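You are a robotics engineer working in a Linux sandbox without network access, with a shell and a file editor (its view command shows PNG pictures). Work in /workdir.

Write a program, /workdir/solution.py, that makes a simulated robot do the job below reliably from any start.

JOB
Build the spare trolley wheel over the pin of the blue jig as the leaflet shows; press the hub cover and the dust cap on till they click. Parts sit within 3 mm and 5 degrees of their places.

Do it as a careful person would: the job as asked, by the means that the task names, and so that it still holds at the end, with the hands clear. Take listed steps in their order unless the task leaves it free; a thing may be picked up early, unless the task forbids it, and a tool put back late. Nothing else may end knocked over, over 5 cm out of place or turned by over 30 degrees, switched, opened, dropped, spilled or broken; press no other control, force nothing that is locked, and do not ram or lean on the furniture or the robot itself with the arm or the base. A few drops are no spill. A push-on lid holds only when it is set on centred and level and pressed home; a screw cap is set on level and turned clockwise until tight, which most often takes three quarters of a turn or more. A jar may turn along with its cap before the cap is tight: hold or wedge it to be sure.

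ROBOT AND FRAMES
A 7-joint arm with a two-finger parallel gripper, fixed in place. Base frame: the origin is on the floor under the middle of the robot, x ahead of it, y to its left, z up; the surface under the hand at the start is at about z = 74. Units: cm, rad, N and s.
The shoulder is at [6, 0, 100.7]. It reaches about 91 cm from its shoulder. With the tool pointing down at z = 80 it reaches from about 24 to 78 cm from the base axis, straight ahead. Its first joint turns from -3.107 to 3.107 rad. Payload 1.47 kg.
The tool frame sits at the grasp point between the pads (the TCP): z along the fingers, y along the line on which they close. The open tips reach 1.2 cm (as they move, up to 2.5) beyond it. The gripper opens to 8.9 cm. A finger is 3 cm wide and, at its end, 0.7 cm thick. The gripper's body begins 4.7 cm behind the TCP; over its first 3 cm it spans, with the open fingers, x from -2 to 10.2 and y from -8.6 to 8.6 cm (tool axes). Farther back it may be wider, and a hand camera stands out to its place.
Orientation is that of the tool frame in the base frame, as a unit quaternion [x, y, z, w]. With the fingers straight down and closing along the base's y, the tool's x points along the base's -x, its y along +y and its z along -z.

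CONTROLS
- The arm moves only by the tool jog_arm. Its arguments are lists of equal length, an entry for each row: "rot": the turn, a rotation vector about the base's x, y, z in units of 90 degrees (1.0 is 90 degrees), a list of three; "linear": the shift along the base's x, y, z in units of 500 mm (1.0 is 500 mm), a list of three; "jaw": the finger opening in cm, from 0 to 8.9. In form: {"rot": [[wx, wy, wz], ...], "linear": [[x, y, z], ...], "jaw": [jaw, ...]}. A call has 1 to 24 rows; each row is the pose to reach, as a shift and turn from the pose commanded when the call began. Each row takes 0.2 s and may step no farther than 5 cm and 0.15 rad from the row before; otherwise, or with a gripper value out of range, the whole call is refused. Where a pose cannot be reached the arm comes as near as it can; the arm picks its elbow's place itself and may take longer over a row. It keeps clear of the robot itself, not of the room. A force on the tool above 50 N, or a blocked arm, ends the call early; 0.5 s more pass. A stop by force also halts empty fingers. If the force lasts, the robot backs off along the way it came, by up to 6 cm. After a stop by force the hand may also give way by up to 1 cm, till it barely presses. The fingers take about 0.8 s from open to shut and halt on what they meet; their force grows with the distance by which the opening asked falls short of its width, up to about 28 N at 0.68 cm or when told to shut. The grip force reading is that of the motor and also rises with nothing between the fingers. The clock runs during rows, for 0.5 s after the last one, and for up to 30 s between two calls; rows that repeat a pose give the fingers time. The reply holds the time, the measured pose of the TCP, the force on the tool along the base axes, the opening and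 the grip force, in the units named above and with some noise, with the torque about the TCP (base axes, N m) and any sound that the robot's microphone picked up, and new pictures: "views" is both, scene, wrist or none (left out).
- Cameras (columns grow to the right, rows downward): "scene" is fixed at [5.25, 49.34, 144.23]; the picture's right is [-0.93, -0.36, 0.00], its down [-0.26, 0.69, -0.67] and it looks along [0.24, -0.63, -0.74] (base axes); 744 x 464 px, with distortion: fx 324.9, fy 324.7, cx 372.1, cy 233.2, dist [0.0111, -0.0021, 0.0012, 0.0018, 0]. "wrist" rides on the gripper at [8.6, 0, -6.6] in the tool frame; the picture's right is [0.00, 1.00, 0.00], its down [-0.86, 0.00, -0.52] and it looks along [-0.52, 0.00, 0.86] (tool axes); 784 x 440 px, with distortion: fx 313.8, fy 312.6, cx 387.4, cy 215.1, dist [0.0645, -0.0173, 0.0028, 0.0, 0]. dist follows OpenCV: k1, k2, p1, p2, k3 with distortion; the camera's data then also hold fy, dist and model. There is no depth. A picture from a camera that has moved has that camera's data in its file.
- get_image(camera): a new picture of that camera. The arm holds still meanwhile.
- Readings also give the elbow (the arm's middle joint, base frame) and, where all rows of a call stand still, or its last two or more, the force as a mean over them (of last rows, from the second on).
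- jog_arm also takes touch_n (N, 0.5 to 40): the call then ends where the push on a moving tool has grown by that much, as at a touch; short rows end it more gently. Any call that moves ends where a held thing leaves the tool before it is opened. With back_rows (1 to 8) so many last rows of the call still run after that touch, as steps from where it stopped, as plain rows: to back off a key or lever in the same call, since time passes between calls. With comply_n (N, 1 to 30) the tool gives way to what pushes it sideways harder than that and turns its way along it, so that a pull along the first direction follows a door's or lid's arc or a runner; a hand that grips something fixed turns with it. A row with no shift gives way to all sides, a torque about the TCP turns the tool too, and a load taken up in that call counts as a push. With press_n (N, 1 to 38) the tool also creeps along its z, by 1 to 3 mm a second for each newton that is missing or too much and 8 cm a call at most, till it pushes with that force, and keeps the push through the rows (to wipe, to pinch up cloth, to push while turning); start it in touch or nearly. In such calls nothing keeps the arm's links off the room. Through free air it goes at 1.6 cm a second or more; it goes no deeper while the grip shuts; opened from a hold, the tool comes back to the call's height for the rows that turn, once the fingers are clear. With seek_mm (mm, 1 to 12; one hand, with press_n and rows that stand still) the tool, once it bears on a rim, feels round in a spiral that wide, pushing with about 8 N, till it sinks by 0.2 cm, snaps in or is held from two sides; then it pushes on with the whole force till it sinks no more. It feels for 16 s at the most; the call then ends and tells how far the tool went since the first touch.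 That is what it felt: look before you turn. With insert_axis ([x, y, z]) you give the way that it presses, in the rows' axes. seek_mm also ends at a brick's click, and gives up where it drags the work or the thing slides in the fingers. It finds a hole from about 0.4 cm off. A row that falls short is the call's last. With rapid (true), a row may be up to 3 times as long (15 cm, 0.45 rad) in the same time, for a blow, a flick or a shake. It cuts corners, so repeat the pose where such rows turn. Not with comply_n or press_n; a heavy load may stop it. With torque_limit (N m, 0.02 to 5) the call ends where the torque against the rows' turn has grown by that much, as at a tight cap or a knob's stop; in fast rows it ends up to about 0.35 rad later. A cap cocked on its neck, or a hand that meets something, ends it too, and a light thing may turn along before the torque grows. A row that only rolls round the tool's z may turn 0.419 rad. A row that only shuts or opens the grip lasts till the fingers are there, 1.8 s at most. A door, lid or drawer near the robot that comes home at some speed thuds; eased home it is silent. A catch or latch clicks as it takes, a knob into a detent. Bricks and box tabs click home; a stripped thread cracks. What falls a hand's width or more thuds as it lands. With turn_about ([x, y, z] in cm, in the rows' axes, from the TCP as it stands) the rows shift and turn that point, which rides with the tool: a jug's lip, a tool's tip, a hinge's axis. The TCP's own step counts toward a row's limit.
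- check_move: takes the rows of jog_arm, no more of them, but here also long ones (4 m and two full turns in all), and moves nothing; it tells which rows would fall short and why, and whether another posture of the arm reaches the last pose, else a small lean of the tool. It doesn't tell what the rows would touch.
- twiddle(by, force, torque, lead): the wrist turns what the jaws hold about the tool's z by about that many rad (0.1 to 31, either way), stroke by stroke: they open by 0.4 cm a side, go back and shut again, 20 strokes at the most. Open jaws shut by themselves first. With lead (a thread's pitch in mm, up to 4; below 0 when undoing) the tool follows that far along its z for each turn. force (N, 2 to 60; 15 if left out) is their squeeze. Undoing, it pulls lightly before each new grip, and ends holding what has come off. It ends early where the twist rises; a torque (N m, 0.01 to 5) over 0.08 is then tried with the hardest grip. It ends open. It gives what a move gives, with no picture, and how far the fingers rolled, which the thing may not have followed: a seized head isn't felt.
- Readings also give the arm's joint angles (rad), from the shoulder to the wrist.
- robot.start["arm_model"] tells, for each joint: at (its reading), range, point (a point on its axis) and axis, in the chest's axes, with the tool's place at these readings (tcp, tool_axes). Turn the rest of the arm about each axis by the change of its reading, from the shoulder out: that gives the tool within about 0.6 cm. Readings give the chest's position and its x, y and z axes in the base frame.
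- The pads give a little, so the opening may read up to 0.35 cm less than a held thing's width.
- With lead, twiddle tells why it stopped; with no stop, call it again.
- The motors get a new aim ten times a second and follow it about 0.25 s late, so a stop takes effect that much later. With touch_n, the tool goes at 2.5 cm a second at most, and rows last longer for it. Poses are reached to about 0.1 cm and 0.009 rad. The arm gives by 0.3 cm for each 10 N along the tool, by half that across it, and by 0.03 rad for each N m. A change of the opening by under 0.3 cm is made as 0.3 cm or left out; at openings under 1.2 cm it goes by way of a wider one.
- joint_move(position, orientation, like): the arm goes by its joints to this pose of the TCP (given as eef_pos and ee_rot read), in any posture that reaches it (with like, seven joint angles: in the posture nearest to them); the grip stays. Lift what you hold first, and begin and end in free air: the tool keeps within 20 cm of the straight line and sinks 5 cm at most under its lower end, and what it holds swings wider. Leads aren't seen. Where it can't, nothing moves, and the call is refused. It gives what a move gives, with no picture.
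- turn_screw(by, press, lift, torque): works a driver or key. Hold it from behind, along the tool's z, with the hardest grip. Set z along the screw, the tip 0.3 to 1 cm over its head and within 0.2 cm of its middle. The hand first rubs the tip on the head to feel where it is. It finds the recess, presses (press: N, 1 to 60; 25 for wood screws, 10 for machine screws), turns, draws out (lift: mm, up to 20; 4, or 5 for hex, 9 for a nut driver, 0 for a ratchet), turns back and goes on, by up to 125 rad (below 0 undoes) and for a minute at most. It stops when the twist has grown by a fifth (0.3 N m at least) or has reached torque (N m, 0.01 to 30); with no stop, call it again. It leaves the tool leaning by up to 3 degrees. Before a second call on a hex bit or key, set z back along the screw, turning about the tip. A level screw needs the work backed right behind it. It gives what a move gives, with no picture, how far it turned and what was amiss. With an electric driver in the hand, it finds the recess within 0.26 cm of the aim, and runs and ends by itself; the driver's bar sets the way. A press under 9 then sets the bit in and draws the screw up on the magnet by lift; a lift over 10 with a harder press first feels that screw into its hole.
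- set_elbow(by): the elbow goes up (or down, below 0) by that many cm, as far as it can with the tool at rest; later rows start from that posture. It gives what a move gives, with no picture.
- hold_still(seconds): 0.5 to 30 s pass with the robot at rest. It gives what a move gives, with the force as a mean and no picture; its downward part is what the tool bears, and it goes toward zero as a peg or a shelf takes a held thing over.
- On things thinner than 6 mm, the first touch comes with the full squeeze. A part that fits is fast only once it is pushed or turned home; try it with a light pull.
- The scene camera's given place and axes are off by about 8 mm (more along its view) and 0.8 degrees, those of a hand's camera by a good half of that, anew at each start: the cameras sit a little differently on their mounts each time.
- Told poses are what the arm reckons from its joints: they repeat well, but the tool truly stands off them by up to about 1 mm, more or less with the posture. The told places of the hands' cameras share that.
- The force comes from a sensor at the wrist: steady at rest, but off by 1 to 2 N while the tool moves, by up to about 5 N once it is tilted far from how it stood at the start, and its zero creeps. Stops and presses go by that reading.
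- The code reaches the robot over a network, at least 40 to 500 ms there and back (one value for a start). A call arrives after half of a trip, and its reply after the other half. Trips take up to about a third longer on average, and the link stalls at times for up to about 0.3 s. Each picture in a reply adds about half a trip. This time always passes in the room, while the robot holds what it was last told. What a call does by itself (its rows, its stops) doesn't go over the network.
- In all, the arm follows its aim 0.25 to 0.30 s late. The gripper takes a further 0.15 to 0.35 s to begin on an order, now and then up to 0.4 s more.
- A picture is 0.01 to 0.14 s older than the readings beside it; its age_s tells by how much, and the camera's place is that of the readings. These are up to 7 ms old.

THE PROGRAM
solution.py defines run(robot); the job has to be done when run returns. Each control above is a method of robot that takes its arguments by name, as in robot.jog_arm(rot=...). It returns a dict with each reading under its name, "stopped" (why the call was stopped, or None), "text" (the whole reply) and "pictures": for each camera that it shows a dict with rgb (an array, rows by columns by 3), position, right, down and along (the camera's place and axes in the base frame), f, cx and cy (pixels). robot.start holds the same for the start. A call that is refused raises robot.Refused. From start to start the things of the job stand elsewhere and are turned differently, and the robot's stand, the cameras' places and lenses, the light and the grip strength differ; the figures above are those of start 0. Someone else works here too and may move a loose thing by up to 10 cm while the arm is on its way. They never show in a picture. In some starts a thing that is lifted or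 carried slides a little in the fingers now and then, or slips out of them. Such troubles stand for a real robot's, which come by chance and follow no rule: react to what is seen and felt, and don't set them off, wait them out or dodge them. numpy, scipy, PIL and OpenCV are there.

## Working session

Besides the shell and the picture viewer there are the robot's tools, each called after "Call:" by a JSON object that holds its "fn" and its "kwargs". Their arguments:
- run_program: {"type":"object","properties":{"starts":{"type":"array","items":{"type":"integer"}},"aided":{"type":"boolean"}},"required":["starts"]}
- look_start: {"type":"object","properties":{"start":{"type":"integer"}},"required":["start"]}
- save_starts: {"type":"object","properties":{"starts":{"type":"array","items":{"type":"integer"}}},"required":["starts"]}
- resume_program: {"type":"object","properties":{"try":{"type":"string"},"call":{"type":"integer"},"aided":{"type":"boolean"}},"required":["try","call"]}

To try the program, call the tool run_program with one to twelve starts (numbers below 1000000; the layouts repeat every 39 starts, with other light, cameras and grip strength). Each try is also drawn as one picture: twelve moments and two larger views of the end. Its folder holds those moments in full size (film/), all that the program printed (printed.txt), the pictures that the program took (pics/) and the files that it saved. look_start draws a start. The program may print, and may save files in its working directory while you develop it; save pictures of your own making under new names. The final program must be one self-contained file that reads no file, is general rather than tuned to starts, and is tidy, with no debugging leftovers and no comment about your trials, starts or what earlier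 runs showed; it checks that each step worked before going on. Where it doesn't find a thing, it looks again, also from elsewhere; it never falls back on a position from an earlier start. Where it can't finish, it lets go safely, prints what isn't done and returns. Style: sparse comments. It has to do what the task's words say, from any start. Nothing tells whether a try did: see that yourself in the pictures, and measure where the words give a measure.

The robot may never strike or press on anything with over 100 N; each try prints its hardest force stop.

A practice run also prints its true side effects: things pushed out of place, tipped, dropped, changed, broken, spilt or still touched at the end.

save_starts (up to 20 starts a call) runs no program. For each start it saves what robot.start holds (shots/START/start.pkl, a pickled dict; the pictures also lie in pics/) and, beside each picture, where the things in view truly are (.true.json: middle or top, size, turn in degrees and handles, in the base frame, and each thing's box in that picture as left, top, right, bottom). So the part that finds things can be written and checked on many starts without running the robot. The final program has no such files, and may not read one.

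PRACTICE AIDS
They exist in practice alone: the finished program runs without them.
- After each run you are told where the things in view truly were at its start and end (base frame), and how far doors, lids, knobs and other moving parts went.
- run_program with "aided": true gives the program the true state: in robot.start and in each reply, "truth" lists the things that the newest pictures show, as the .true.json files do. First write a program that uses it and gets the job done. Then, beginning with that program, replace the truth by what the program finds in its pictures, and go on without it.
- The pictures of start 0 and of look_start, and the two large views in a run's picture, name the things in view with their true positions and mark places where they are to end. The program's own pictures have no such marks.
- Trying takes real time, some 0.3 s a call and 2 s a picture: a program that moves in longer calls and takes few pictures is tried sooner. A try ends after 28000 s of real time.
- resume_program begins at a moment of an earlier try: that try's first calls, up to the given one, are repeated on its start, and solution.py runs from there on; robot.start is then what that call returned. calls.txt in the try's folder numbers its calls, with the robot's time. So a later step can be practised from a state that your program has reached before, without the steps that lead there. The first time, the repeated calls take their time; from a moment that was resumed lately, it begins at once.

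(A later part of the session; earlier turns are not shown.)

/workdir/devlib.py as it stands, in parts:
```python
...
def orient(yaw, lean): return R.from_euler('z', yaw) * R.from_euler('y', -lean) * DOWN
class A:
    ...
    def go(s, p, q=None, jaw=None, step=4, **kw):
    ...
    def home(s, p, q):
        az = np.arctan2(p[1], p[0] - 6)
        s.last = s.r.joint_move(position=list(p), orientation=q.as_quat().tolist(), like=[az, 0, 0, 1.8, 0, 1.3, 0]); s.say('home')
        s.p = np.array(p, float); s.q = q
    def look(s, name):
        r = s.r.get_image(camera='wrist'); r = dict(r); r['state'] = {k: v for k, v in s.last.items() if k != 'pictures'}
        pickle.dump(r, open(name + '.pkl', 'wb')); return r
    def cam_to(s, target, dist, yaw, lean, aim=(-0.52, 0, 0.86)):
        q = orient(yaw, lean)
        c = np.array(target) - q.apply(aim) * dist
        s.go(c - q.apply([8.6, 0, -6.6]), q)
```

View /workdir/tmp/a.png

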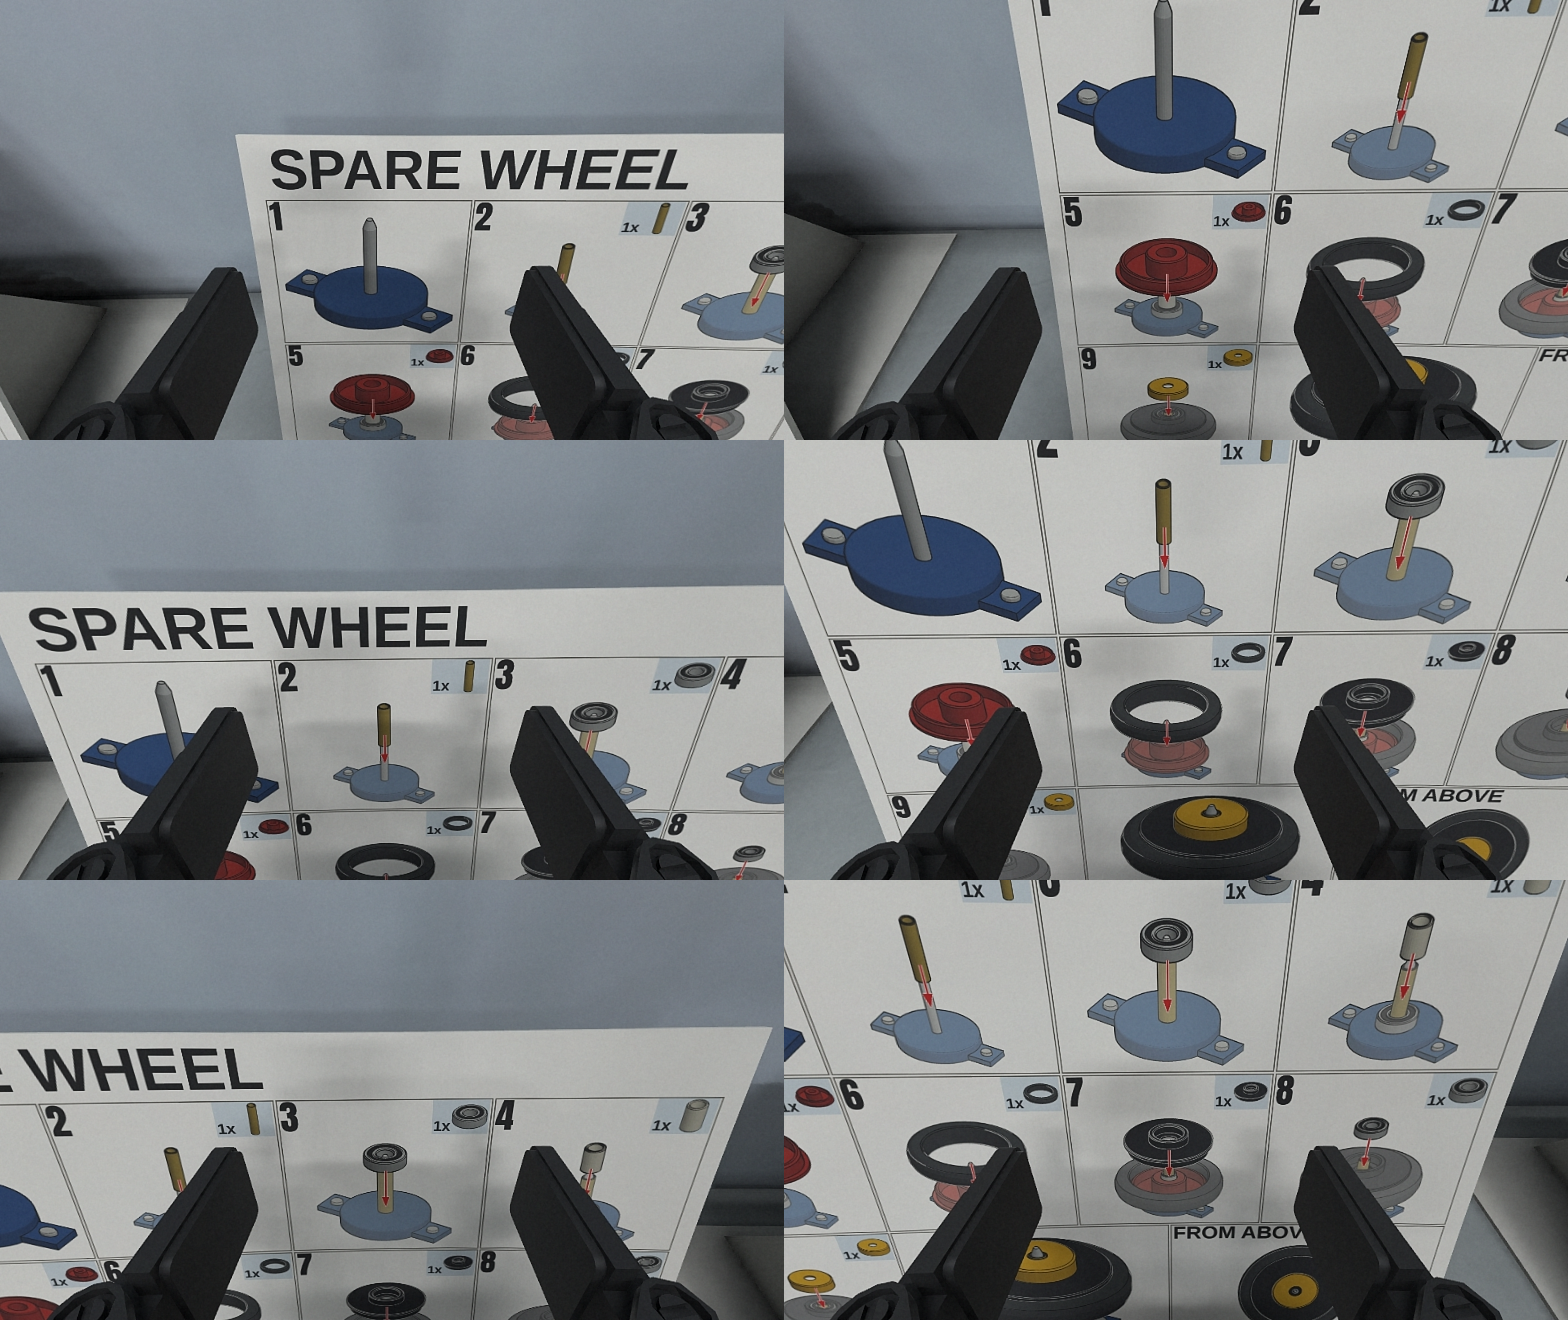

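View /workdir/tmp/b.png

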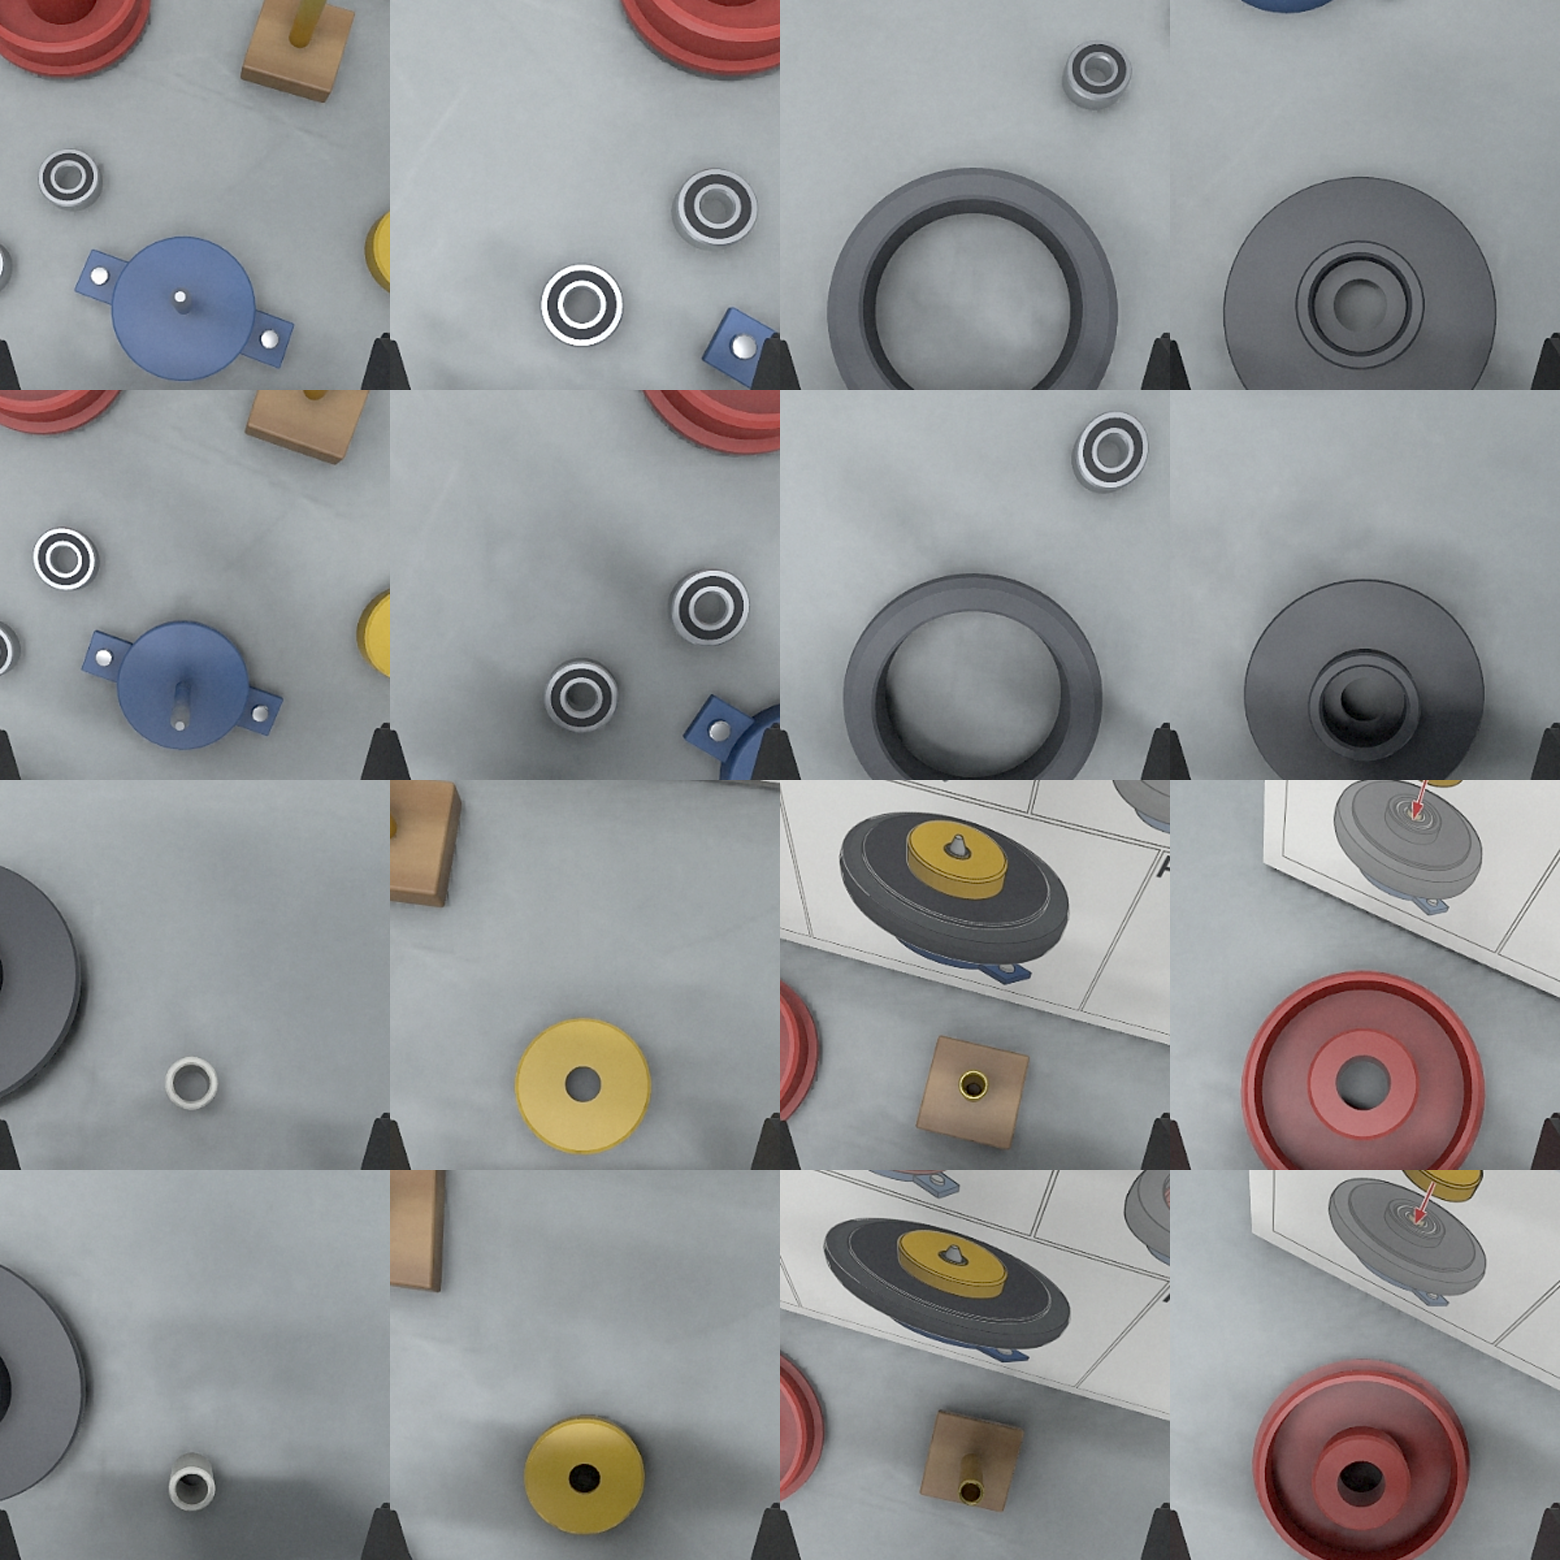

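```bash
cd /workdir; python3 - <<'EOF'
import pickle,numpy as np
np.set_printoptions(precision=4,suppress=True,linewidth=200)
for s in range(0,39,4):
    d=pickle.load(open(f'shots/{s}/start.pkl','rb')); w=d['pictures']['wrist']; m=d['arm_model']
    T=np.array(d['chest axes']).T@np.array(m['tool_axes']).T
    print(s,T.T@(w['position']-d['eef_pos']),T.T@w['right'],T.T@w['along'],w['f'],w['fy'],w['cx'],w['cy'],w['dist'])
EOF
cat > solution.py <<'EOF'
import sys; sys.path.insert(0,'/workdir')
from devlib import *
def run(robot):
    a = A(robot)
    a.home([45, 15, 105], orient(0.3, 0.3))
    for n,p in dict(jig=[60.5,20.5,77],bear=[58.7,31.6,75],tyre=[45.8,29.7,75],cover=[45.6,12.8,75],tube=[42.4,3.2,75],cap=[67.5,10.7,75],sleeve=[76.4,20.3,78],dish=[74.7,33.7,76]).items():
        az=np.arctan2(p[1],p[0]-6)
        far = n in ('sleeve','dish')
        V=[(0,0.55,17),(1.3,0.0,18),(-1.3,0.0,18),(1.57,-0.45,24),(-1.57,-0.45,24)]
        if far: V=[(0,0.55,17),(0,1.2,20),(0.6,1.0,19),(-0.6,1.0,19)]
        for k,(dy,lean,d) in enumerate(V):
            a.cam_to(p,d,az+dy,lean,(-0.45,0,0.893)); a.look(f'{n}{k+2}')
            if k>0: a.go(a.p+[0,0,6])
        a.go([a.p[0]-2,a.p[1],95],orient(az,0.3))
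    a.go([60,20,90],orient(.35,0))
    for d in ([.03,0,0],[.03,0,0],[.03,0,0],[0,.05,0],[0,-.1,0],[0,0,-.1],[-.1,0,0],[0,0,0],[0,0,0]):
        a.go(a.p+d); print('cmd',a.p,'err',np.round(a.last['eef_pos']-a.p,3))
EOF
```

```text
0 [ 8.602   0.0385 -6.6304] [-0.001   1.     -0.0027] [-0.5167  0.0019  0.8561] 313.8 312.6 387.4 215.1 [ 0.0645 -0.0173  0.0028  0.      0.    ]
4 [ 8.6293  0.0303 -6.6309] [-0.0005  1.      0.0001] [-0.5171 -0.0002  0.856 ] 313.8 312.6 387.4 215.1 [ 0.0645 -0.0173  0.0028  0.      0.    ]
8 [ 8.6367  0.0387 -6.6373] [-0.0004  1.     -0.0006] [-0.5181  0.0003  0.8553] 313.8 312.6 387.4 215.1 [ 0.0645 -0.0173  0.0028  0.      0.    ]
12 [ 8.63    0.0445 -6.63  ] [-0.0004  1.     -0.0011] [-0.517   0.0007  0.856 ] 313.8 312.6 387.4 215.1 [ 0.0645 -0.0173  0.0028  0.      0.    ]
16 [ 8.6273  0.0302 -6.6435] [-0.0002  1.     -0.0006] [-0.5183  0.0004  0.8552] 313.8 312.6 387.4 215.1 [ 0.0645 -0.0173  0.0028  0.      0.    ]
20 [ 8.6247  0.0466 -6.644 ] [0.0014 1.     0.0012] [-0.5168 -0.0003  0.8561] 313.8 312.6 387.4 215.1 [ 0.0645 -0.0173  0.0028  0.      0.    ]
24 [ 8.6093  0.0206 -6.6379] [ 0.0001  1.     -0.0001] [-0.517   0.0002  0.856 ] 313.8 312.6 387.4 215.1 [ 0.0645 -0.0173  0.0028  0.      0.    ]
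28 [ 8.6113  0.0293 -6.6183] [0.0006 1.     0.0003] [-0.5185 -0.      0.8551] 313.8 312.6 387.4 215.1 [ 0.0645 -0.0173  0.0028  0.      0.    ]
32 [ 8.638   0.0578 -6.6497] [-0.0013  1.     -0.0008] [-0.516   0.      0.8567] 313.8 312.6 387.4 215.1 [ 0.0645 -0.0173  0.0028  0.      0.    ]
36 [ 8.594   0.0495 -6.6377] [0.0004 1.     0.0003] [-0.5169  0.      0.856 ] 313.8 312.6 387.4 215.1 [ 0.0645 -0.0173  0.0028  0.      0.    ]
```

Call:
{"fn": "run_program", "kwargs": {"starts": [0]}}

```text
start 0: the program ran to its end; ended at 230 s after 135 calls; force stops 0; side effects: none; picture: runs/005_start0/film.png
truly, at the start (base frame, cm): axle sleeve middle [76.4, 20.3, 77.7], turned -87.0 degrees; ball bearing middle [58.7, 31.6, 74.5], turned -143.0 degrees; spacer tube middle [42.4, 3.2, 75.3], turned 119.0 degrees; hub dish middle [74.7, 33.7, 75.5], turned -94.0 degrees; wheel tyre middle [45.8, 29.7, 75.2], turned 98.0 degrees; ball bearing middle [64.7, 29.1, 74.5], turned -161.0 degrees; hub cover middle [45.6, 12.8, 75.3], turned -167.0 degrees; dust cap middle [67.5, 10.7, 74.6], turned 67.0 degrees; ink carton middle [36.0, -10.6, 74.9], turned -86.0 degrees; cable carton middle [49.5, -10.8, 74.8], turned -93.0 degrees; flat brown box left side middle [42.8, -18.8, 74.1], turned to 0.0 degrees (shut 90.0, open 0.0); flat brown box left front ear middle [33.6, -18.8, 74.1], turned to -0.0 degrees (shut 90.0, open 0.0); flat brown box left back ear middle [52.0, -18.8, 74.1], turned to 0.0 degrees (shut 90.0, open 0.0); flat brown box middle [42.8, -31.0, 74.1], turned -90.0 degrees; flat brown box left lid wing middle [61.0, -19.9, 74.1], turned to 0.0 degrees (shut 90.0, open 0.0); flat brown box front wall middle [33.7, -31.0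, 74.1], turned to -0.0 degrees (shut 90.0, open 0.0)
truly, at the end (base frame, cm): axle sleeve middle [76.4, 20.3, 77.7], turned -87.0 degrees; ball bearing middle [58.7, 31.6, 74.5], turned -143.0 degrees; spacer tube middle [42.4, 3.2, 75.3], turned 119.0 degrees; hub dish middle [74.7, 33.7, 75.5], turned -94.0 degrees; wheel tyre middle [45.8, 29.7, 75.2], turned 98.0 degrees; ball bearing middle [64.7, 29.1, 74.5], turned -161.0 degrees; hub cover middle [45.6, 12.8, 75.3], turned -167.0 degrees; dust cap middle [67.5, 10.7, 74.6], turned 67.0 degrees; peg block middle [76.4, 20.3, 75.3], turned -87.0 degrees; wheel leaflet middle [91.4, 21.0, 87.3], turned -90.0 degrees; cable carton middle [49.5, -10.8, 74.8], turned -93.0 degrees; retaining ring middle [60.2, 53.0, 74.6], turned 90.0 degrees; thumb nut middle [67.2, 53.2, 74.8], turned 90.0 degrees; retaining ring middle [53.0, 53.3, 74.6], turned 90.0 degrees; thumb nut middle [74.0, 52.8, 74.8], turned 90.0 degrees; ink carton middle [36.0, -10.6, 74.9], turned -86.0 degrees
truly, parts that move: flat brown box left side turns from 90 (shut) to 0 (open) degrees: 0 at the start, 0 to 0 on the way, 0 at the end; flat brown box left front ear turns from 90 (shut) to 0 (open) degrees: -0 at the start, -0 to -0 on the way, -0 at the end; flat brown box left back ear turns from 90 (shut) to 0 (open) degrees: 0 at the start, 0 to 0 on the way, 0 at the end; flat brown box left lid wing turns from 90 (shut) to 0 (open) degrees: 0 at the start, 0 to 0 on the way, 0 at the end; flat brown box front wall turns from 90 (shut) to 0 (open) degrees: -0 at the start, -0 to -0 on the way, -0 at the end; flat brown box back wall turns from 90 (shut) to 0 (open) degrees: -0 at the start, -0 to -0 on the way, -0 at the end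; flat brown box lid flap turns from 90 (shut) to 0 (open) degrees: 0 at the start, 0 to 0 on the way, 0 at the end
 90.  ] err [0.02 0.03 0.01]
 time: 223.2 | eef_pos: [60.05, 20.04, 90.01] | ee_rot: [0.985, 0.175, 0.001, -0.001] | wrist_force: [0.2, 0.2, -0.2] | wrist_torque: [-0.03, 0.03, 0.01] | width: 8.88 | grip_force: 0.3 | joint angles: [2.531, -1.182, -1.56, 1.606, -1.182, 1.564, 0.644]
cmd [60.06 20.   90.  ] err [-0.01  0.04  0.01]
 time: 224.1 | eef_pos: [60.05, 20.04, 90.01] | ee_rot: [0.985, 0.175, 0.001, -0.001] | wrist_force: [0.1, 0.2, 0.0] | wrist_torque: [-0.03, 0.02, 0.0] | width: 8.88 | grip_force: 0.1 | joint angles: [2.531, -1.182, -1.56, 1.606, -1.182, 1.564, 0.644]
cmd [60.09 20.   90.  ] err [-0.04  0.04  0.01]
 time: 225.1 | eef_pos: [60.05, 20.04, 90.01] | ee_rot: [0.985, 0.175, 0.001, -0.001] | wrist_force: [0.1, 0.1, -0.1] | wrist_torque: [-0.02, 0.02, 0.0] | width: 8.88 | grip_force: 0.1 | joint angles: [2.531, -1.182, -1.56, 1.606, -1.182, 1.564, 0.644]
cmd [60.09 20.05 90.  ] err [-0.04 -0.01  0.01]
 time: 226.0 | eef_pos: [60.08, 19.92, 90.01] | ee_rot: [0.985, 0.175, 0.001, -0.001] | wrist_force: [0.0, 0.1, -0.1] | wrist_torque: [-0.02, 0.0, 0.0] | width: 8.88 | grip_force: 0.1 | joint angles: [2.529, -1.182, -1.56, 1.606, -1.182, 1.564, 0.642]
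cmd [60.09 19.95 90.  ] err [-0.01 -0.03  0.01]
 time: 226.9 | eef_pos: [60.08, 19.92, 89.91] | ee_rot: [0.985, 0.175, 0.001, -0.001] | wrist_force: [0.1, 0.0, 0.0] | wrist_torque: [-0.01, 0.01, 0.0] | width: 8.88 | grip_force: 0.1 | joint angles: [2.529, -1.183, -1.562, 1.606, -1.183, 1.562, 0.642]
cmd [60.09 19.95 89.9 ] err [-0.01 -0.03  0.01]
 time: 227.9 | eef_pos: [59.95, 19.91, 89.9] | ee_rot: [0.985, 0.175, 0.001, -0.001] | wrist_force: [0.0, 0.0, -0.2] | wrist_torque: [-0.01, 0.01, 0.01] | width: 8.88 | grip_force: 0.0 | joint angles: [2.525, -1.182, -1.56, 1.613, -1.182, 1.562, 0.644]
cmd [59.99 19.95 89.9 ] err [-0.04 -0.04  0.  ]
 time: 228.8 | eef_pos: [59.97, 19.9, 89.9] | ee_rot: [0.985, 0.175, 0.001, -0.001] | wrist_force: [0.0, -0.1, -0.3] | mean force: [0.07, -0.1, -0.28] | wrist_torque: [0.01, 0.01, 0.0] | width: 8.88 | grip_force: 0.0 | joint angles: [2.525, -1.182, -1.56, 1.611, -1.182, 1.562, 0.644]
cmd [59.99 19.95 89.9 ] err [-0.02 -0.05  0.  ]
 time: 229.7 | eef_pos: [59.97, 19.9, 89.9] | ee_rot: [0.985, 0.175, 0.001, -0.001] | wrist_force: [0.1, -0.1, -0.3] | mean force: [0.06, -0.12, -0.28] | wrist_torque: [0.0, 0.01, 0.0] | width: 8.88 | grip_force: 0.0 | joint angles: [2.525, -1.182, -1.56, 1.611, -1.182, 1.562, 0.644]
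cmd [59.99 19.95 89.9 ] err [-0.02 -0.05  0.  ]
```

```bash
cd /workdir; cut -c1-330 runs/005_start0/printed.txt | sed 's/wrist_force.*grip_force//' | head -40; python3 -c "
import pickle,cv2,numpy as np
def L(n): return pickle.load(open(f'runs/005_start0/{n}.pkl','rb'))['pictures']['wrist']['rgb'][:,:,::-1]
def g(im): return (255*(im/255.)**0.7).astype(np.uint8)
def C(n): return cv2.resize(g(L(n)[70:310,262:512]),None,fx=1.55,fy=1.55,interpolation=cv2.INTER_CUBIC)
N=['jig','bear','tyre','cover','tube','cap','sleeve','dish']
cv2.imwrite('tmp/b.png',np.vstack([np.hstack([C(n+k) for n in N[j:j+4]]) for j in (0,4) for k in '35']))
"
```

```text
home time: 3.2 | eef_pos: [45.01, 15.0, 104.95] | ee_rot: [0.978, 0.149, 0.148, -0.022] | : 0.1 | joint angles: [0.571, -0.447, -0.166, 2.321, -0.126, 0.965, 0.166]
 time: 5.2 | eef_pos: [55.6, 18.6, 83.85] | ee_rot: [0.948, 0.171, 0.264, -0.051] | : 0.0 | joint angles: [0.4, 0.218, 0.005, 2.456, 0.262, -0.079, -0.218]
 time: 8.4 | eef_pos: [60.56, 20.01, 86.53] | ee_rot: [0.675, 0.738, 0.001, 0.003] | : 0.1 | joint angles: [0.148, 0.482, 0.241, 1.71, -0.138, 0.963, -1.216]
 time: 9.8 | eef_pos: [60.47, 19.95, 92.43] | ee_rot: [0.676, 0.737, 0.001, 0.002] | : 0.0 | joint angles: [0.141, 0.412, 0.253, 1.637, -0.115, 1.105, -1.23]
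 time: 14.5 | eef_pos: [60.18, 20.88, 86.4] | ee_rot: [0.891, -0.454, -0.001, 0.0] | : 0.1 | joint angles: [0.485, 0.476, -0.138, 1.709, 0.079, 0.963, 1.26]
 time: 15.9 | eef_pos: [60.14, 20.86, 92.47] | ee_rot: [0.892, -0.452, -0.001, 0.0] | : 0.0 | joint angles: [0.485, 0.408, -0.141, 1.63, 0.063, 1.11, 1.267]
 time: 22.0 | eef_pos: [57.5, 28.49, 89.35] | ee_rot: [0.554, 0.802, -0.128, 0.185] | : 0.1 | joint angles: [0.478, 0.583, 0.248, 1.489, -0.586, 1.302, -1.016]
 time: 23.5 | eef_pos: [57.53, 28.39, 95.37] | ee_rot: [0.554, 0.801, -0.129, 0.185] | : 0.1 | joint angles: [0.483, 0.532, 0.257, 1.396, -0.559, 1.428, -1.079]
 time: 30.1 | eef_pos: [63.41, 12.57, 89.39] | ee_rot: [0.802, -0.554, -0.184, -0.128] | : 0.2 | joint angles: [0.12, 0.565, -0.084, 1.501, 0.497, 1.265, 1.058]
 time: 31.7 | eef_pos: [63.45, 12.63, 95.41] | ee_rot: [0.803, -0.553, -0.184, -0.128] | : 0.1 | joint angles: [0.115, 0.517, -0.086, 1.407, 0.476, 1.395, 1.117]
 time: 35.2 | eef_pos: [61.44, 12.67, 95.04] | ee_rot: [0.973, 0.179, 0.146, -0.029] | : 0.0 | joint angles: [0.166, 0.152, 0.047, 2.004, 0.063, 0.693, -0.194]
 time: 37.1 | eef_pos: [54.18, 28.85, 81.81] | ee_rot: [0.928, 0.256, 0.262, -0.072] | : 0.1 | joint angles: [0.543, 0.351, -0.016, 2.344, -0.072, -0.103, 0.065]
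 time: 40.5 | eef_pos: [58.83, 31.19, 84.5] | ee_rot: [0.606, 0.795, -0.001, 0.0] | : 0.0 | joint angles: [0.169, 0.661, 0.469, 1.545, -0.33, 1.019, -1.11]
 time: 42.0 | eef_pos: [58.76, 31.16, 90.49] | ee_rot: [0.607, 0.795, -0.001, -0.001] | : 0.1 | joint angles: [0.162, 0.59, 0.492, 1.477, -0.291, 1.148, -1.133]
 time: 46.8 | eef_pos: [58.3, 31.91, 84.47] | ee_rot: [0.928, -0.374, -0.001, 0.001] | : 0.1 | joint angles: [0.536, 0.604, 0.014, 1.559, -0.009, 0.981, 1.318]
 time: 48.1 | eef_pos: [58.26, 31.9, 90.46] | ee_rot: [0.928, -0.372, -0.001, 0.0] | : 0.1 | joint angles: [0.536, 0.536, 0.016, 1.489, -0.007, 1.119, 1.314]
 time: 54.5 | eef_pos: [54.41, 38.8, 87.45] | ee_rot: [0.481, 0.848, -0.111, 0.195] | : 0.0 | joint angles: [0.593, 0.735, 0.351, 1.314, -0.674, 1.356, -1.004]
 time: 55.9 | eef_pos: [54.23, 38.89, 93.39] | ee_rot: [0.481, 0.848, -0.111, 0.193] | : 0.2 | joint angles: [0.606, 0.684, 0.361, 1.23, -0.644, 1.473, -1.065]
 time: 58.2 | eef_pos: [56.44, 35.17, 91.84] | ee_rot: [0.77, 0.597, -0.176, 0.139] | : 0.0 | joint angles: [0.688, 1.138, 0.157, 0.414, -0.403, 1.969, -0.625] | out of reach, approached as far as the arm can: row 7 (row 7: the arm is stretc
 time: 59.5 | eef_pos: [56.28, 35.02, 92.79] | ee_rot: [0.77, 0.598, -0.176, 0.134] | : 0.1 | joint angles: [0.689, 1.15, 0.162, 0.365, -0.407, 2.002, -0.639] | out of reach, approached as far as the arm can: row 1 (row 1: the arm is stre
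 time: 62.1 | eef_pos: [54.25, 34.96, 95.01] | ee_rot: [0.953, 0.263, 0.143, -0.04] | : 0.1 | joint angles: [0.473, 0.237, 0.173, 1.894, -0.103, 0.717, 0.166]
 time: 64.3 | eef_pos: [41.45, 26.48, 81.82] | ee_rot: [0.915, 0.301, 0.255, -0.084] | : 0.0 | joint angles: [1.105, 0.094, -0.538, 2.756, -0.314, -0.251, 0.272]
 time: 68.5 | eef_pos: [45.98, 29.16, 84.49] | ee_rot: [0.566, 0.825, -0.001, 0.003] | : 0.0 | joint angles: [-0.342, 0.459, 1.042, 2.086, -0.525, 0.883, -0.934]
 time: 69.9 | eef_pos: [45.95, 29.18, 90.47] | ee_rot: [0.567, 0.824, 0.0, 0.003] | : 0.1 | joint angles: [-0.463, 0.358, 1.185, 2.033, -0.403, 1.005, -1.012]
 time: 74.6 | eef_pos: [45.42, 30.01, 84.5] | ee_rot: [0.946, -0.325, -0.001, -0.001] | : 0.2 | joint angles: [0.012, 0.307, 0.663, 2.103, -0.255, 0.81, 1.492]
 time: 76.0 | eef_pos: [45.33, 29.96, 90.47] | ee_rot: [0.946, -0.324, -0.001, -0.001] | : 0.1 | joint angles: [-0.017, 0.192, 0.698, 2.046, -0.145, 0.953, 1.417]
 time: 82.1 | eef_pos: [40.72, 36.38, 87.4] | ee_rot: [0.44, 0.869, -0.099, 0.202] | : 0.0 | joint angles: [0.117, 0.553, 1.025, 1.878, -0.895, 1.354, -0.698]
 time: 83.5 | eef_pos: [40.69, 36.41, 93.5] | ee_rot: [0.439, 0.87, -0.098, 0.201] | : 0.0 | joint angles: [0.082, 0.457, 1.08, 1.813, -0.796, 1.438, -0.798]
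 time: 89.9 | eef_pos: [50.82, 22.91, 87.43] | ee_rot: [0.869, -0.44, -0.202, -0.098] | : 0.0 | joint angles: [-0.209, 0.379, 0.567, 1.927, 0.264, 1.049, 1.126]
 time: 91.3 | eef_pos: [50.83, 22.91, 93.42] | ee_rot: [0.87, -0.439, -0.2, -0.098] | : 0.0 | joint angles: [-0.223, 0.291, 0.574, 1.854, 0.291, 1.197, 1.15]
 time: 94.8 | eef_pos: [48.8, 22.86, 95.04] | ee_rot: [0.939, 0.311, 0.141, -0.045] | : 0.0 | joint angles: [-0.166, -0.14, 0.632, 2.311, 0.211, 0.66, -0.314]
 time: 97.3 | eef_pos: [40.51, 11.16, 81.83] | ee_rot: [0.951, 0.149, 0.267, -0.041] | : 0.0 | joint angles: [1.227, -0.162, -0.724, 3.0, 0.623, -0.344, -0.482]
 time: 100.6 | eef_pos: [45.56, 12.22, 84.57] | ee_rot: [0.693, 0.721, 0.0, 0.001] | : 0.1 | joint angles: [0.365, 0.007, -0.065, 2.419, -0.003, 0.714, -1.309]
 time: 102.0 | eef_pos: [45.58, 12.23, 90.55] | ee_rot: [0.694, 0.72, 0.001, 0.001] | : 0.0 | joint angles: [0.361, -0.106, -0.059, 2.347, -0.01, 0.897, -1.3]
 time: 106.8 | eef_pos: [45.27, 13.17, 84.51] | ee_rot: [0.879, -0.476, -0.004, 0.0] | : 0.1 | joint angles: [0.284, 0.01, 0.037, 2.414, 0.007, 0.721, 1.309]
 time: 108.3 | eef_pos: [45.3, 13.19, 90.56] | ee_rot: [0.88, -0.476, -0.003, 0.0] | : 0.1 | joint angles: [0.281, -0.101, 0.038, 2.34, 0.012, 0.906, 1.304]
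 time: 114.4 | eef_pos: [42.99, 20.84, 87.47] | ee_rot: [0.575, 0.787, -0.131, 0.181] | : 0.1 | joint angles: [0.433, 0.108, 0.283, 2.21, -0.508, 1.075, -0.86]
 time: 115.8 | eef_pos: [42.95, 20.75, 93.46] | ee_rot: [0.574, 0.788, -0.13, 0.181] | : 0.1 | joint angles: [0.429, 0.009, 0.29, 2.145, -0.445, 1.21, -0.955]
 time: 122.2 | eef_pos: [48.13, 4.69, 87.42] | ee_rot: [0.787, -0.575, -0.182, -0.131] | : 0.0 | joint angles: [0.065, 0.105, -0.154, 2.213, 0.494, 1.068, 0.88]
 time: 123.6 | eef_pos: [48.17, 4.73, 93.47] | ee_rot: [0.788, -0.574, -0.18, -0.131] | : 0.0 | joint angles: [0.061, 0.012, -0.157, 2.14, 0.442, 1.213, 0.96]
```

View /workdir/tmp/b.png

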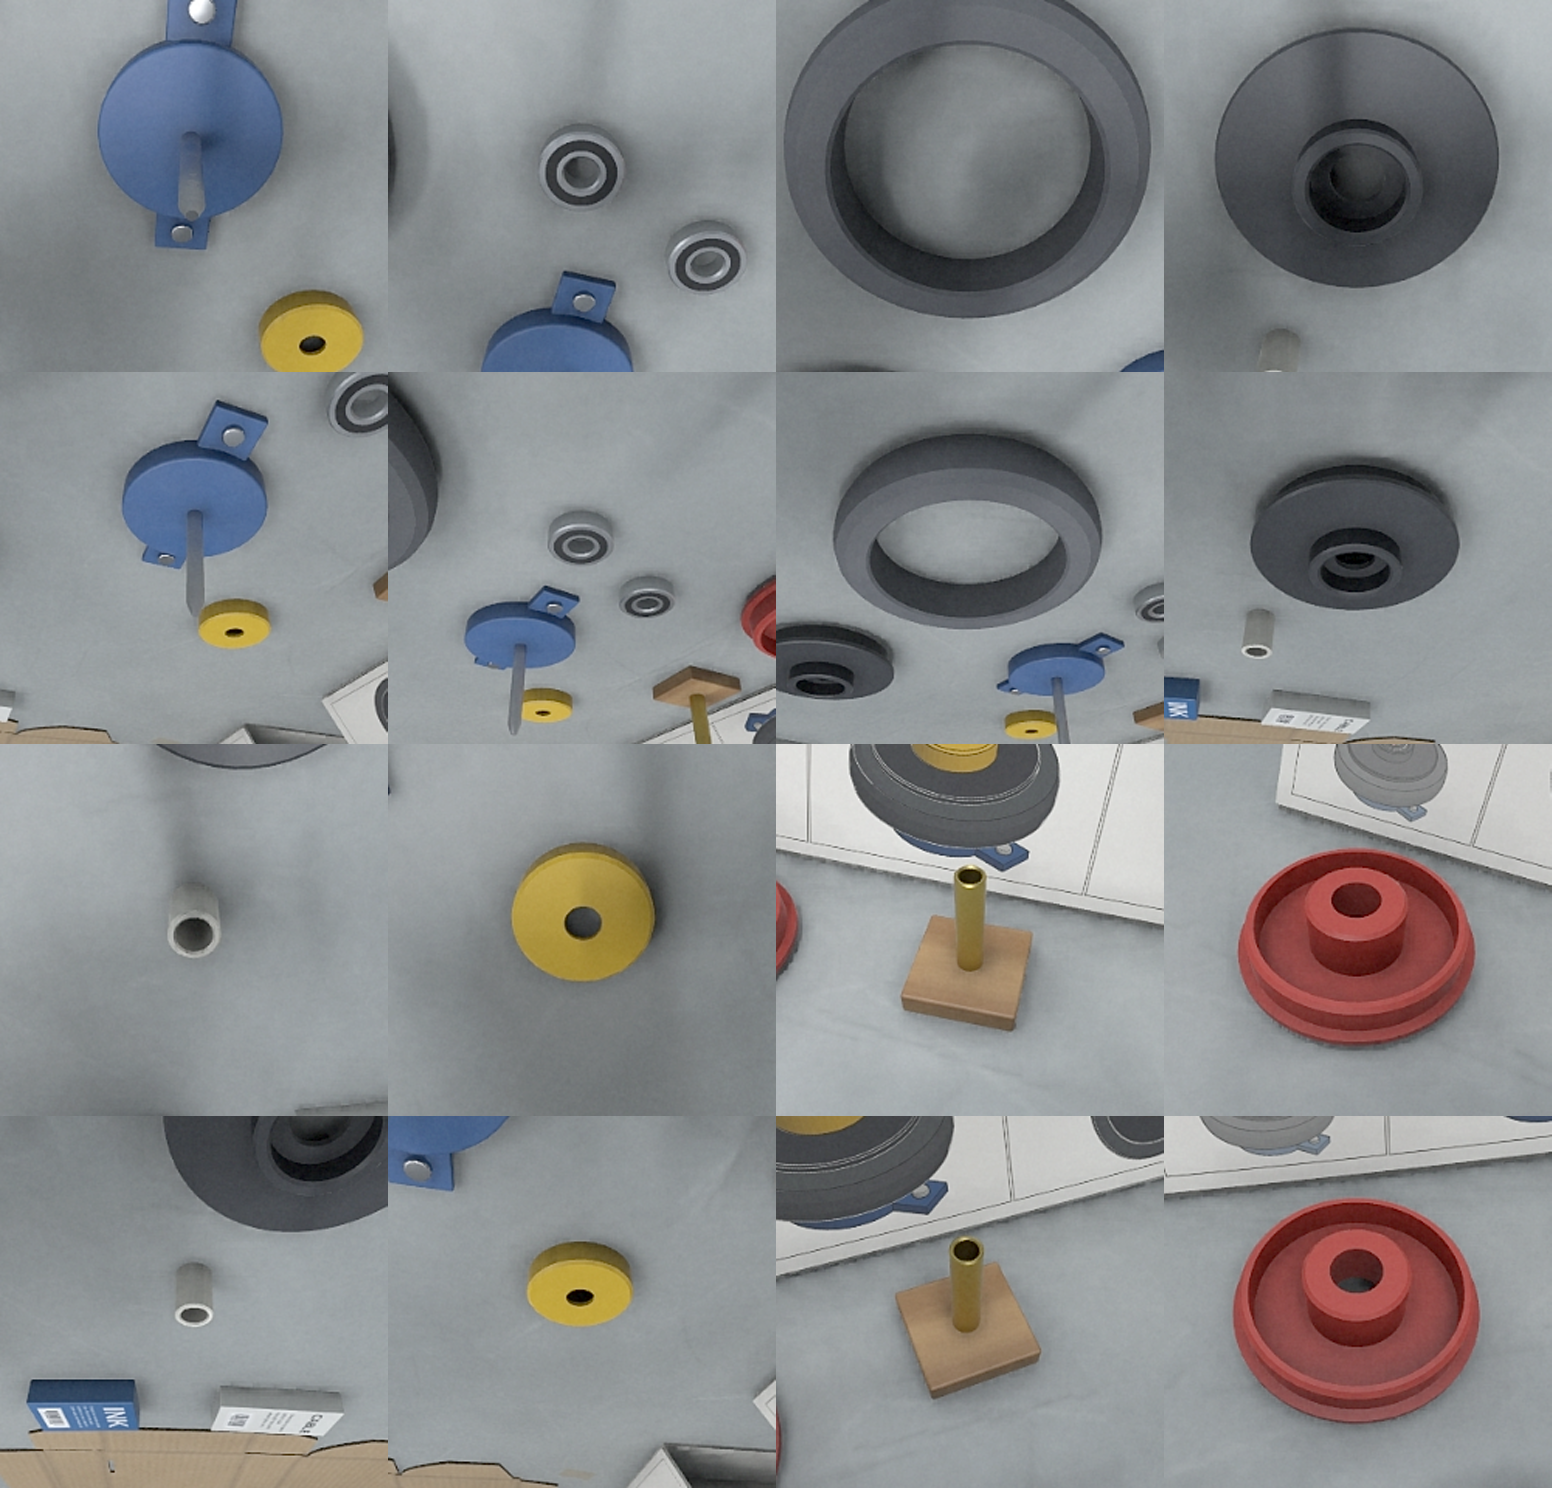

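```bash
cd /workdir; cat > vis0.py <<'EOF'
import numpy as np, cv2, pickle, glob, os
from scipy.spatial.transform import Rotation as R
from scipy.ndimage import map_coordinates
from scipy.optimize import least_squares
np.set_printoptions(precision=3,suppress=True,linewidth=200)
class V:
    def __init__(s,pic,name=''):
        s.pic=pic; s.name=name
        M=np.array([pic['right'],pic['down'],pic['along']]).T
        u,_,vt=np.linalg.svd(M); s.R0=u@vt; s.p0=np.array(pic['position'],float)
        s.im=cv2.GaussianBlur(pic['rgb'].astype(np.float32),(0,0),0.6)
        s.set(np.zeros(6))
    def set(s,c):
        s.R=s.R0@R.from_rotvec(c[3:6]).as_matrix(); s.p=s.p0+s.R0@c[:3]
    def proj(s,P):
        q=(P-s.p)@s.R; z=np.maximum(q[...,2],1e-3); x=q[...,0]/z; y=q[...,1]/z; r2=np.minimum(x*x+y*y,3)
        k1,k2,p1,p2,k3=s.pic['dist']; g=1+k1*r2+k2*r2*r2+k3*r2**3
        return np.stack([s.pic['f']*(x*g+2*p1*x*y+p2*(r2+2*x*x))+s.pic['cx'], s.pic['fy']*(y*g+p1*(r2+2*y*y)+2*p2*x*y)+s.pic['cy']],-1)
    def samp(s,uv):
        sh=uv.shape[:-1]; m=uv.reshape(-1,2)
        return np.stack([map_coordinates(s.im[:,:,k],[m[:,1],m[:,0]],order=1,mode='nearest') for k in range(3)],-1).reshape(sh+(3,))
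def load(pats):
    out=[]
    for p in pats:
        for f in sorted(glob.glob(p)):
            out.append(V(pickle.load(open(f,'rb'))['pictures']['wrist'],os.path.basename(f)[:-4]))
    return out
def circ(c,r,z,th): return np.stack([c[0]+r*np.cos(th),c[1]+r*np.sin(th),z+0*th],-1)
def free(uv):
    u,v=uv[...,0],uv[...,1]
    return (u>5)&(u<778)&(v>5)&(v<434)&~((v>255)&(((u<275)&(u>200-(v-255)*1.2))|((u>495)&(u<570+(v-255)*1.2))))
EOF
cat > ba0.py <<'EOF'
from vis0 import *
Vs=load(['runs/004_start0/[jbtcsd]*.pkl','runs/005_start0/*.pkl'])
# coarse: dark-ring template search per view
B=np.array([[58.7,31.6],[64.7,29.1]]); th=np.linspace(0,2*np.pi,32,endpoint=False)
obs=[]
for v in Vs:
  for b in range(2):
    c=np.r_[B[b],75]; uv=v.proj(c); d=np.linalg.norm(c-v.p)
    if d>30 or not free(v.proj(circ(c,2.5,75,th))).all() or (v.p[2]-75)/d<0.55: continue
    g=np.stack(np.meshgrid(np.arange(-1.2,1.2,.04),np.arange(-1.2,1.2,.04)),-1).reshape(-1,2)
    def ring(r): return v.samp(v.proj(circ(c,r,75,th)[None]+np.c_[g,0*g[:,0]][:,None])).mean(-1)
    s=np.minimum(ring(1.47),ring(.72))-ring(1.1); s=s.mean(1); k=s.argmax()
    c2=B[b]+g[k]; x=np.r_[c2,.85,1.33]
    for it in range(3):
        pts=[]
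        for j,sg in ((2,-1),(3,1)):
            rr=x[j]+np.linspace(-.15,.15,31); I=v.samp(v.proj(np.stack([circ(x,r,75,th) for r in rr],1))).mean(-1)
            G=sg*(I[:,4:]-I[:,:-4]); W=np.maximum(G-G.max(1,keepdims=True)*.5,0); r=(W*rr[2:-2]).sum(1)/(W.sum(1)+1e-9)
            pts.append(circ(x,r,75,th)[:,:2])
        x=least_squares(lambda x:np.r_[np.linalg.norm(pts[0]-x[:2],axis=1)-x[2],np.linalg.norm(pts[1]-x[:2],axis=1)-x[3]],x,loss='soft_l1',f_scale=.01).x
    if s[k]>20: obs.append((v,b,v.proj(np.r_[x[:2],75]),x[2:],d))
def res(x):
    o=[]
    for v,b,uv,_,d in obs:
        v.set(x); o.append((v.proj(np.r_[x[6+2*b:8+2*b],x[10]])-uv)*d/313)
    return np.concatenate(o)
r=least_squares(res,np.r_[np.zeros(6),B.ravel(),75]); print(r.x,np.std(r.fun))
for o,e in zip(obs,r.fun.reshape(-1,2)): print(o[0].name,o[1],round(o[4],1),o[3],e)
np.save('cal0.npy',r.x[:6])
EOF
python3 ba0.py
```

```text
[ 0.048  0.515  0.49  -0.001  0.007  0.003 58.78  31.67  64.78  29.08  74.985] 0.03404985241582676
bear0 0 15.9 [0.935 1.351] [0.007 0.003]
bear0 1 17.3 [0.931 1.349] [0.031 0.022]
bear1 0 18.0 [0.918 1.324] [ 0.011 -0.057]
bear1 1 17.9 [0.914 1.322] [ 0.057 -0.07 ]
jig0 1 23.2 [0.935 1.347] [ 0.013 -0.023]
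jig1 0 24.9 [0.924 1.332] [-0.028 -0.1  ]
jig1 1 22.9 [0.924 1.329] [-0.016 -0.086]
tyre0 0 23.3 [0.928 1.347] [0.034 0.04 ]
tyre1 0 21.5 [0.917 1.326] [0.03  0.002]
bear2 0 17.0 [0.929 1.343] [-0.005  0.015]
bear2 1 18.5 [0.925 1.34 ] [0.008 0.018]
bear3 0 18.1 [0.905 1.309] [-0.055 -0.001]
bear4 0 18.0 [0.91  1.315] [0.002 0.038]
bear4 1 16.4 [0.911 1.319] [0.002 0.048]
bear5 0 24.1 [0.878 1.294] [-0.031  0.032]
bear6 0 23.6 [0.889 1.285] [-0.026 -0.003]
bear6 1 25.8 [0.883 1.285] [-0.008 -0.003]
jig2 0 22.3 [0.934 1.35 ] [-0.01  0.01]
jig2 1 21.8 [0.928 1.35 ] [-0.013  0.023]
jig4 0 26.1 [0.913 1.317] [0.005 0.057]
jig5 1 21.9 [0.885 1.283] [-0.037 -0.026]
sleeve4 0 29.3 [0.948 1.377] [0.03  0.006]
sleeve4 1 25.9 [0.948 1.37 ] [-0.026  0.041]
tyre6 0 22.7 [0.897 1.306] [0.012 0.006]
```

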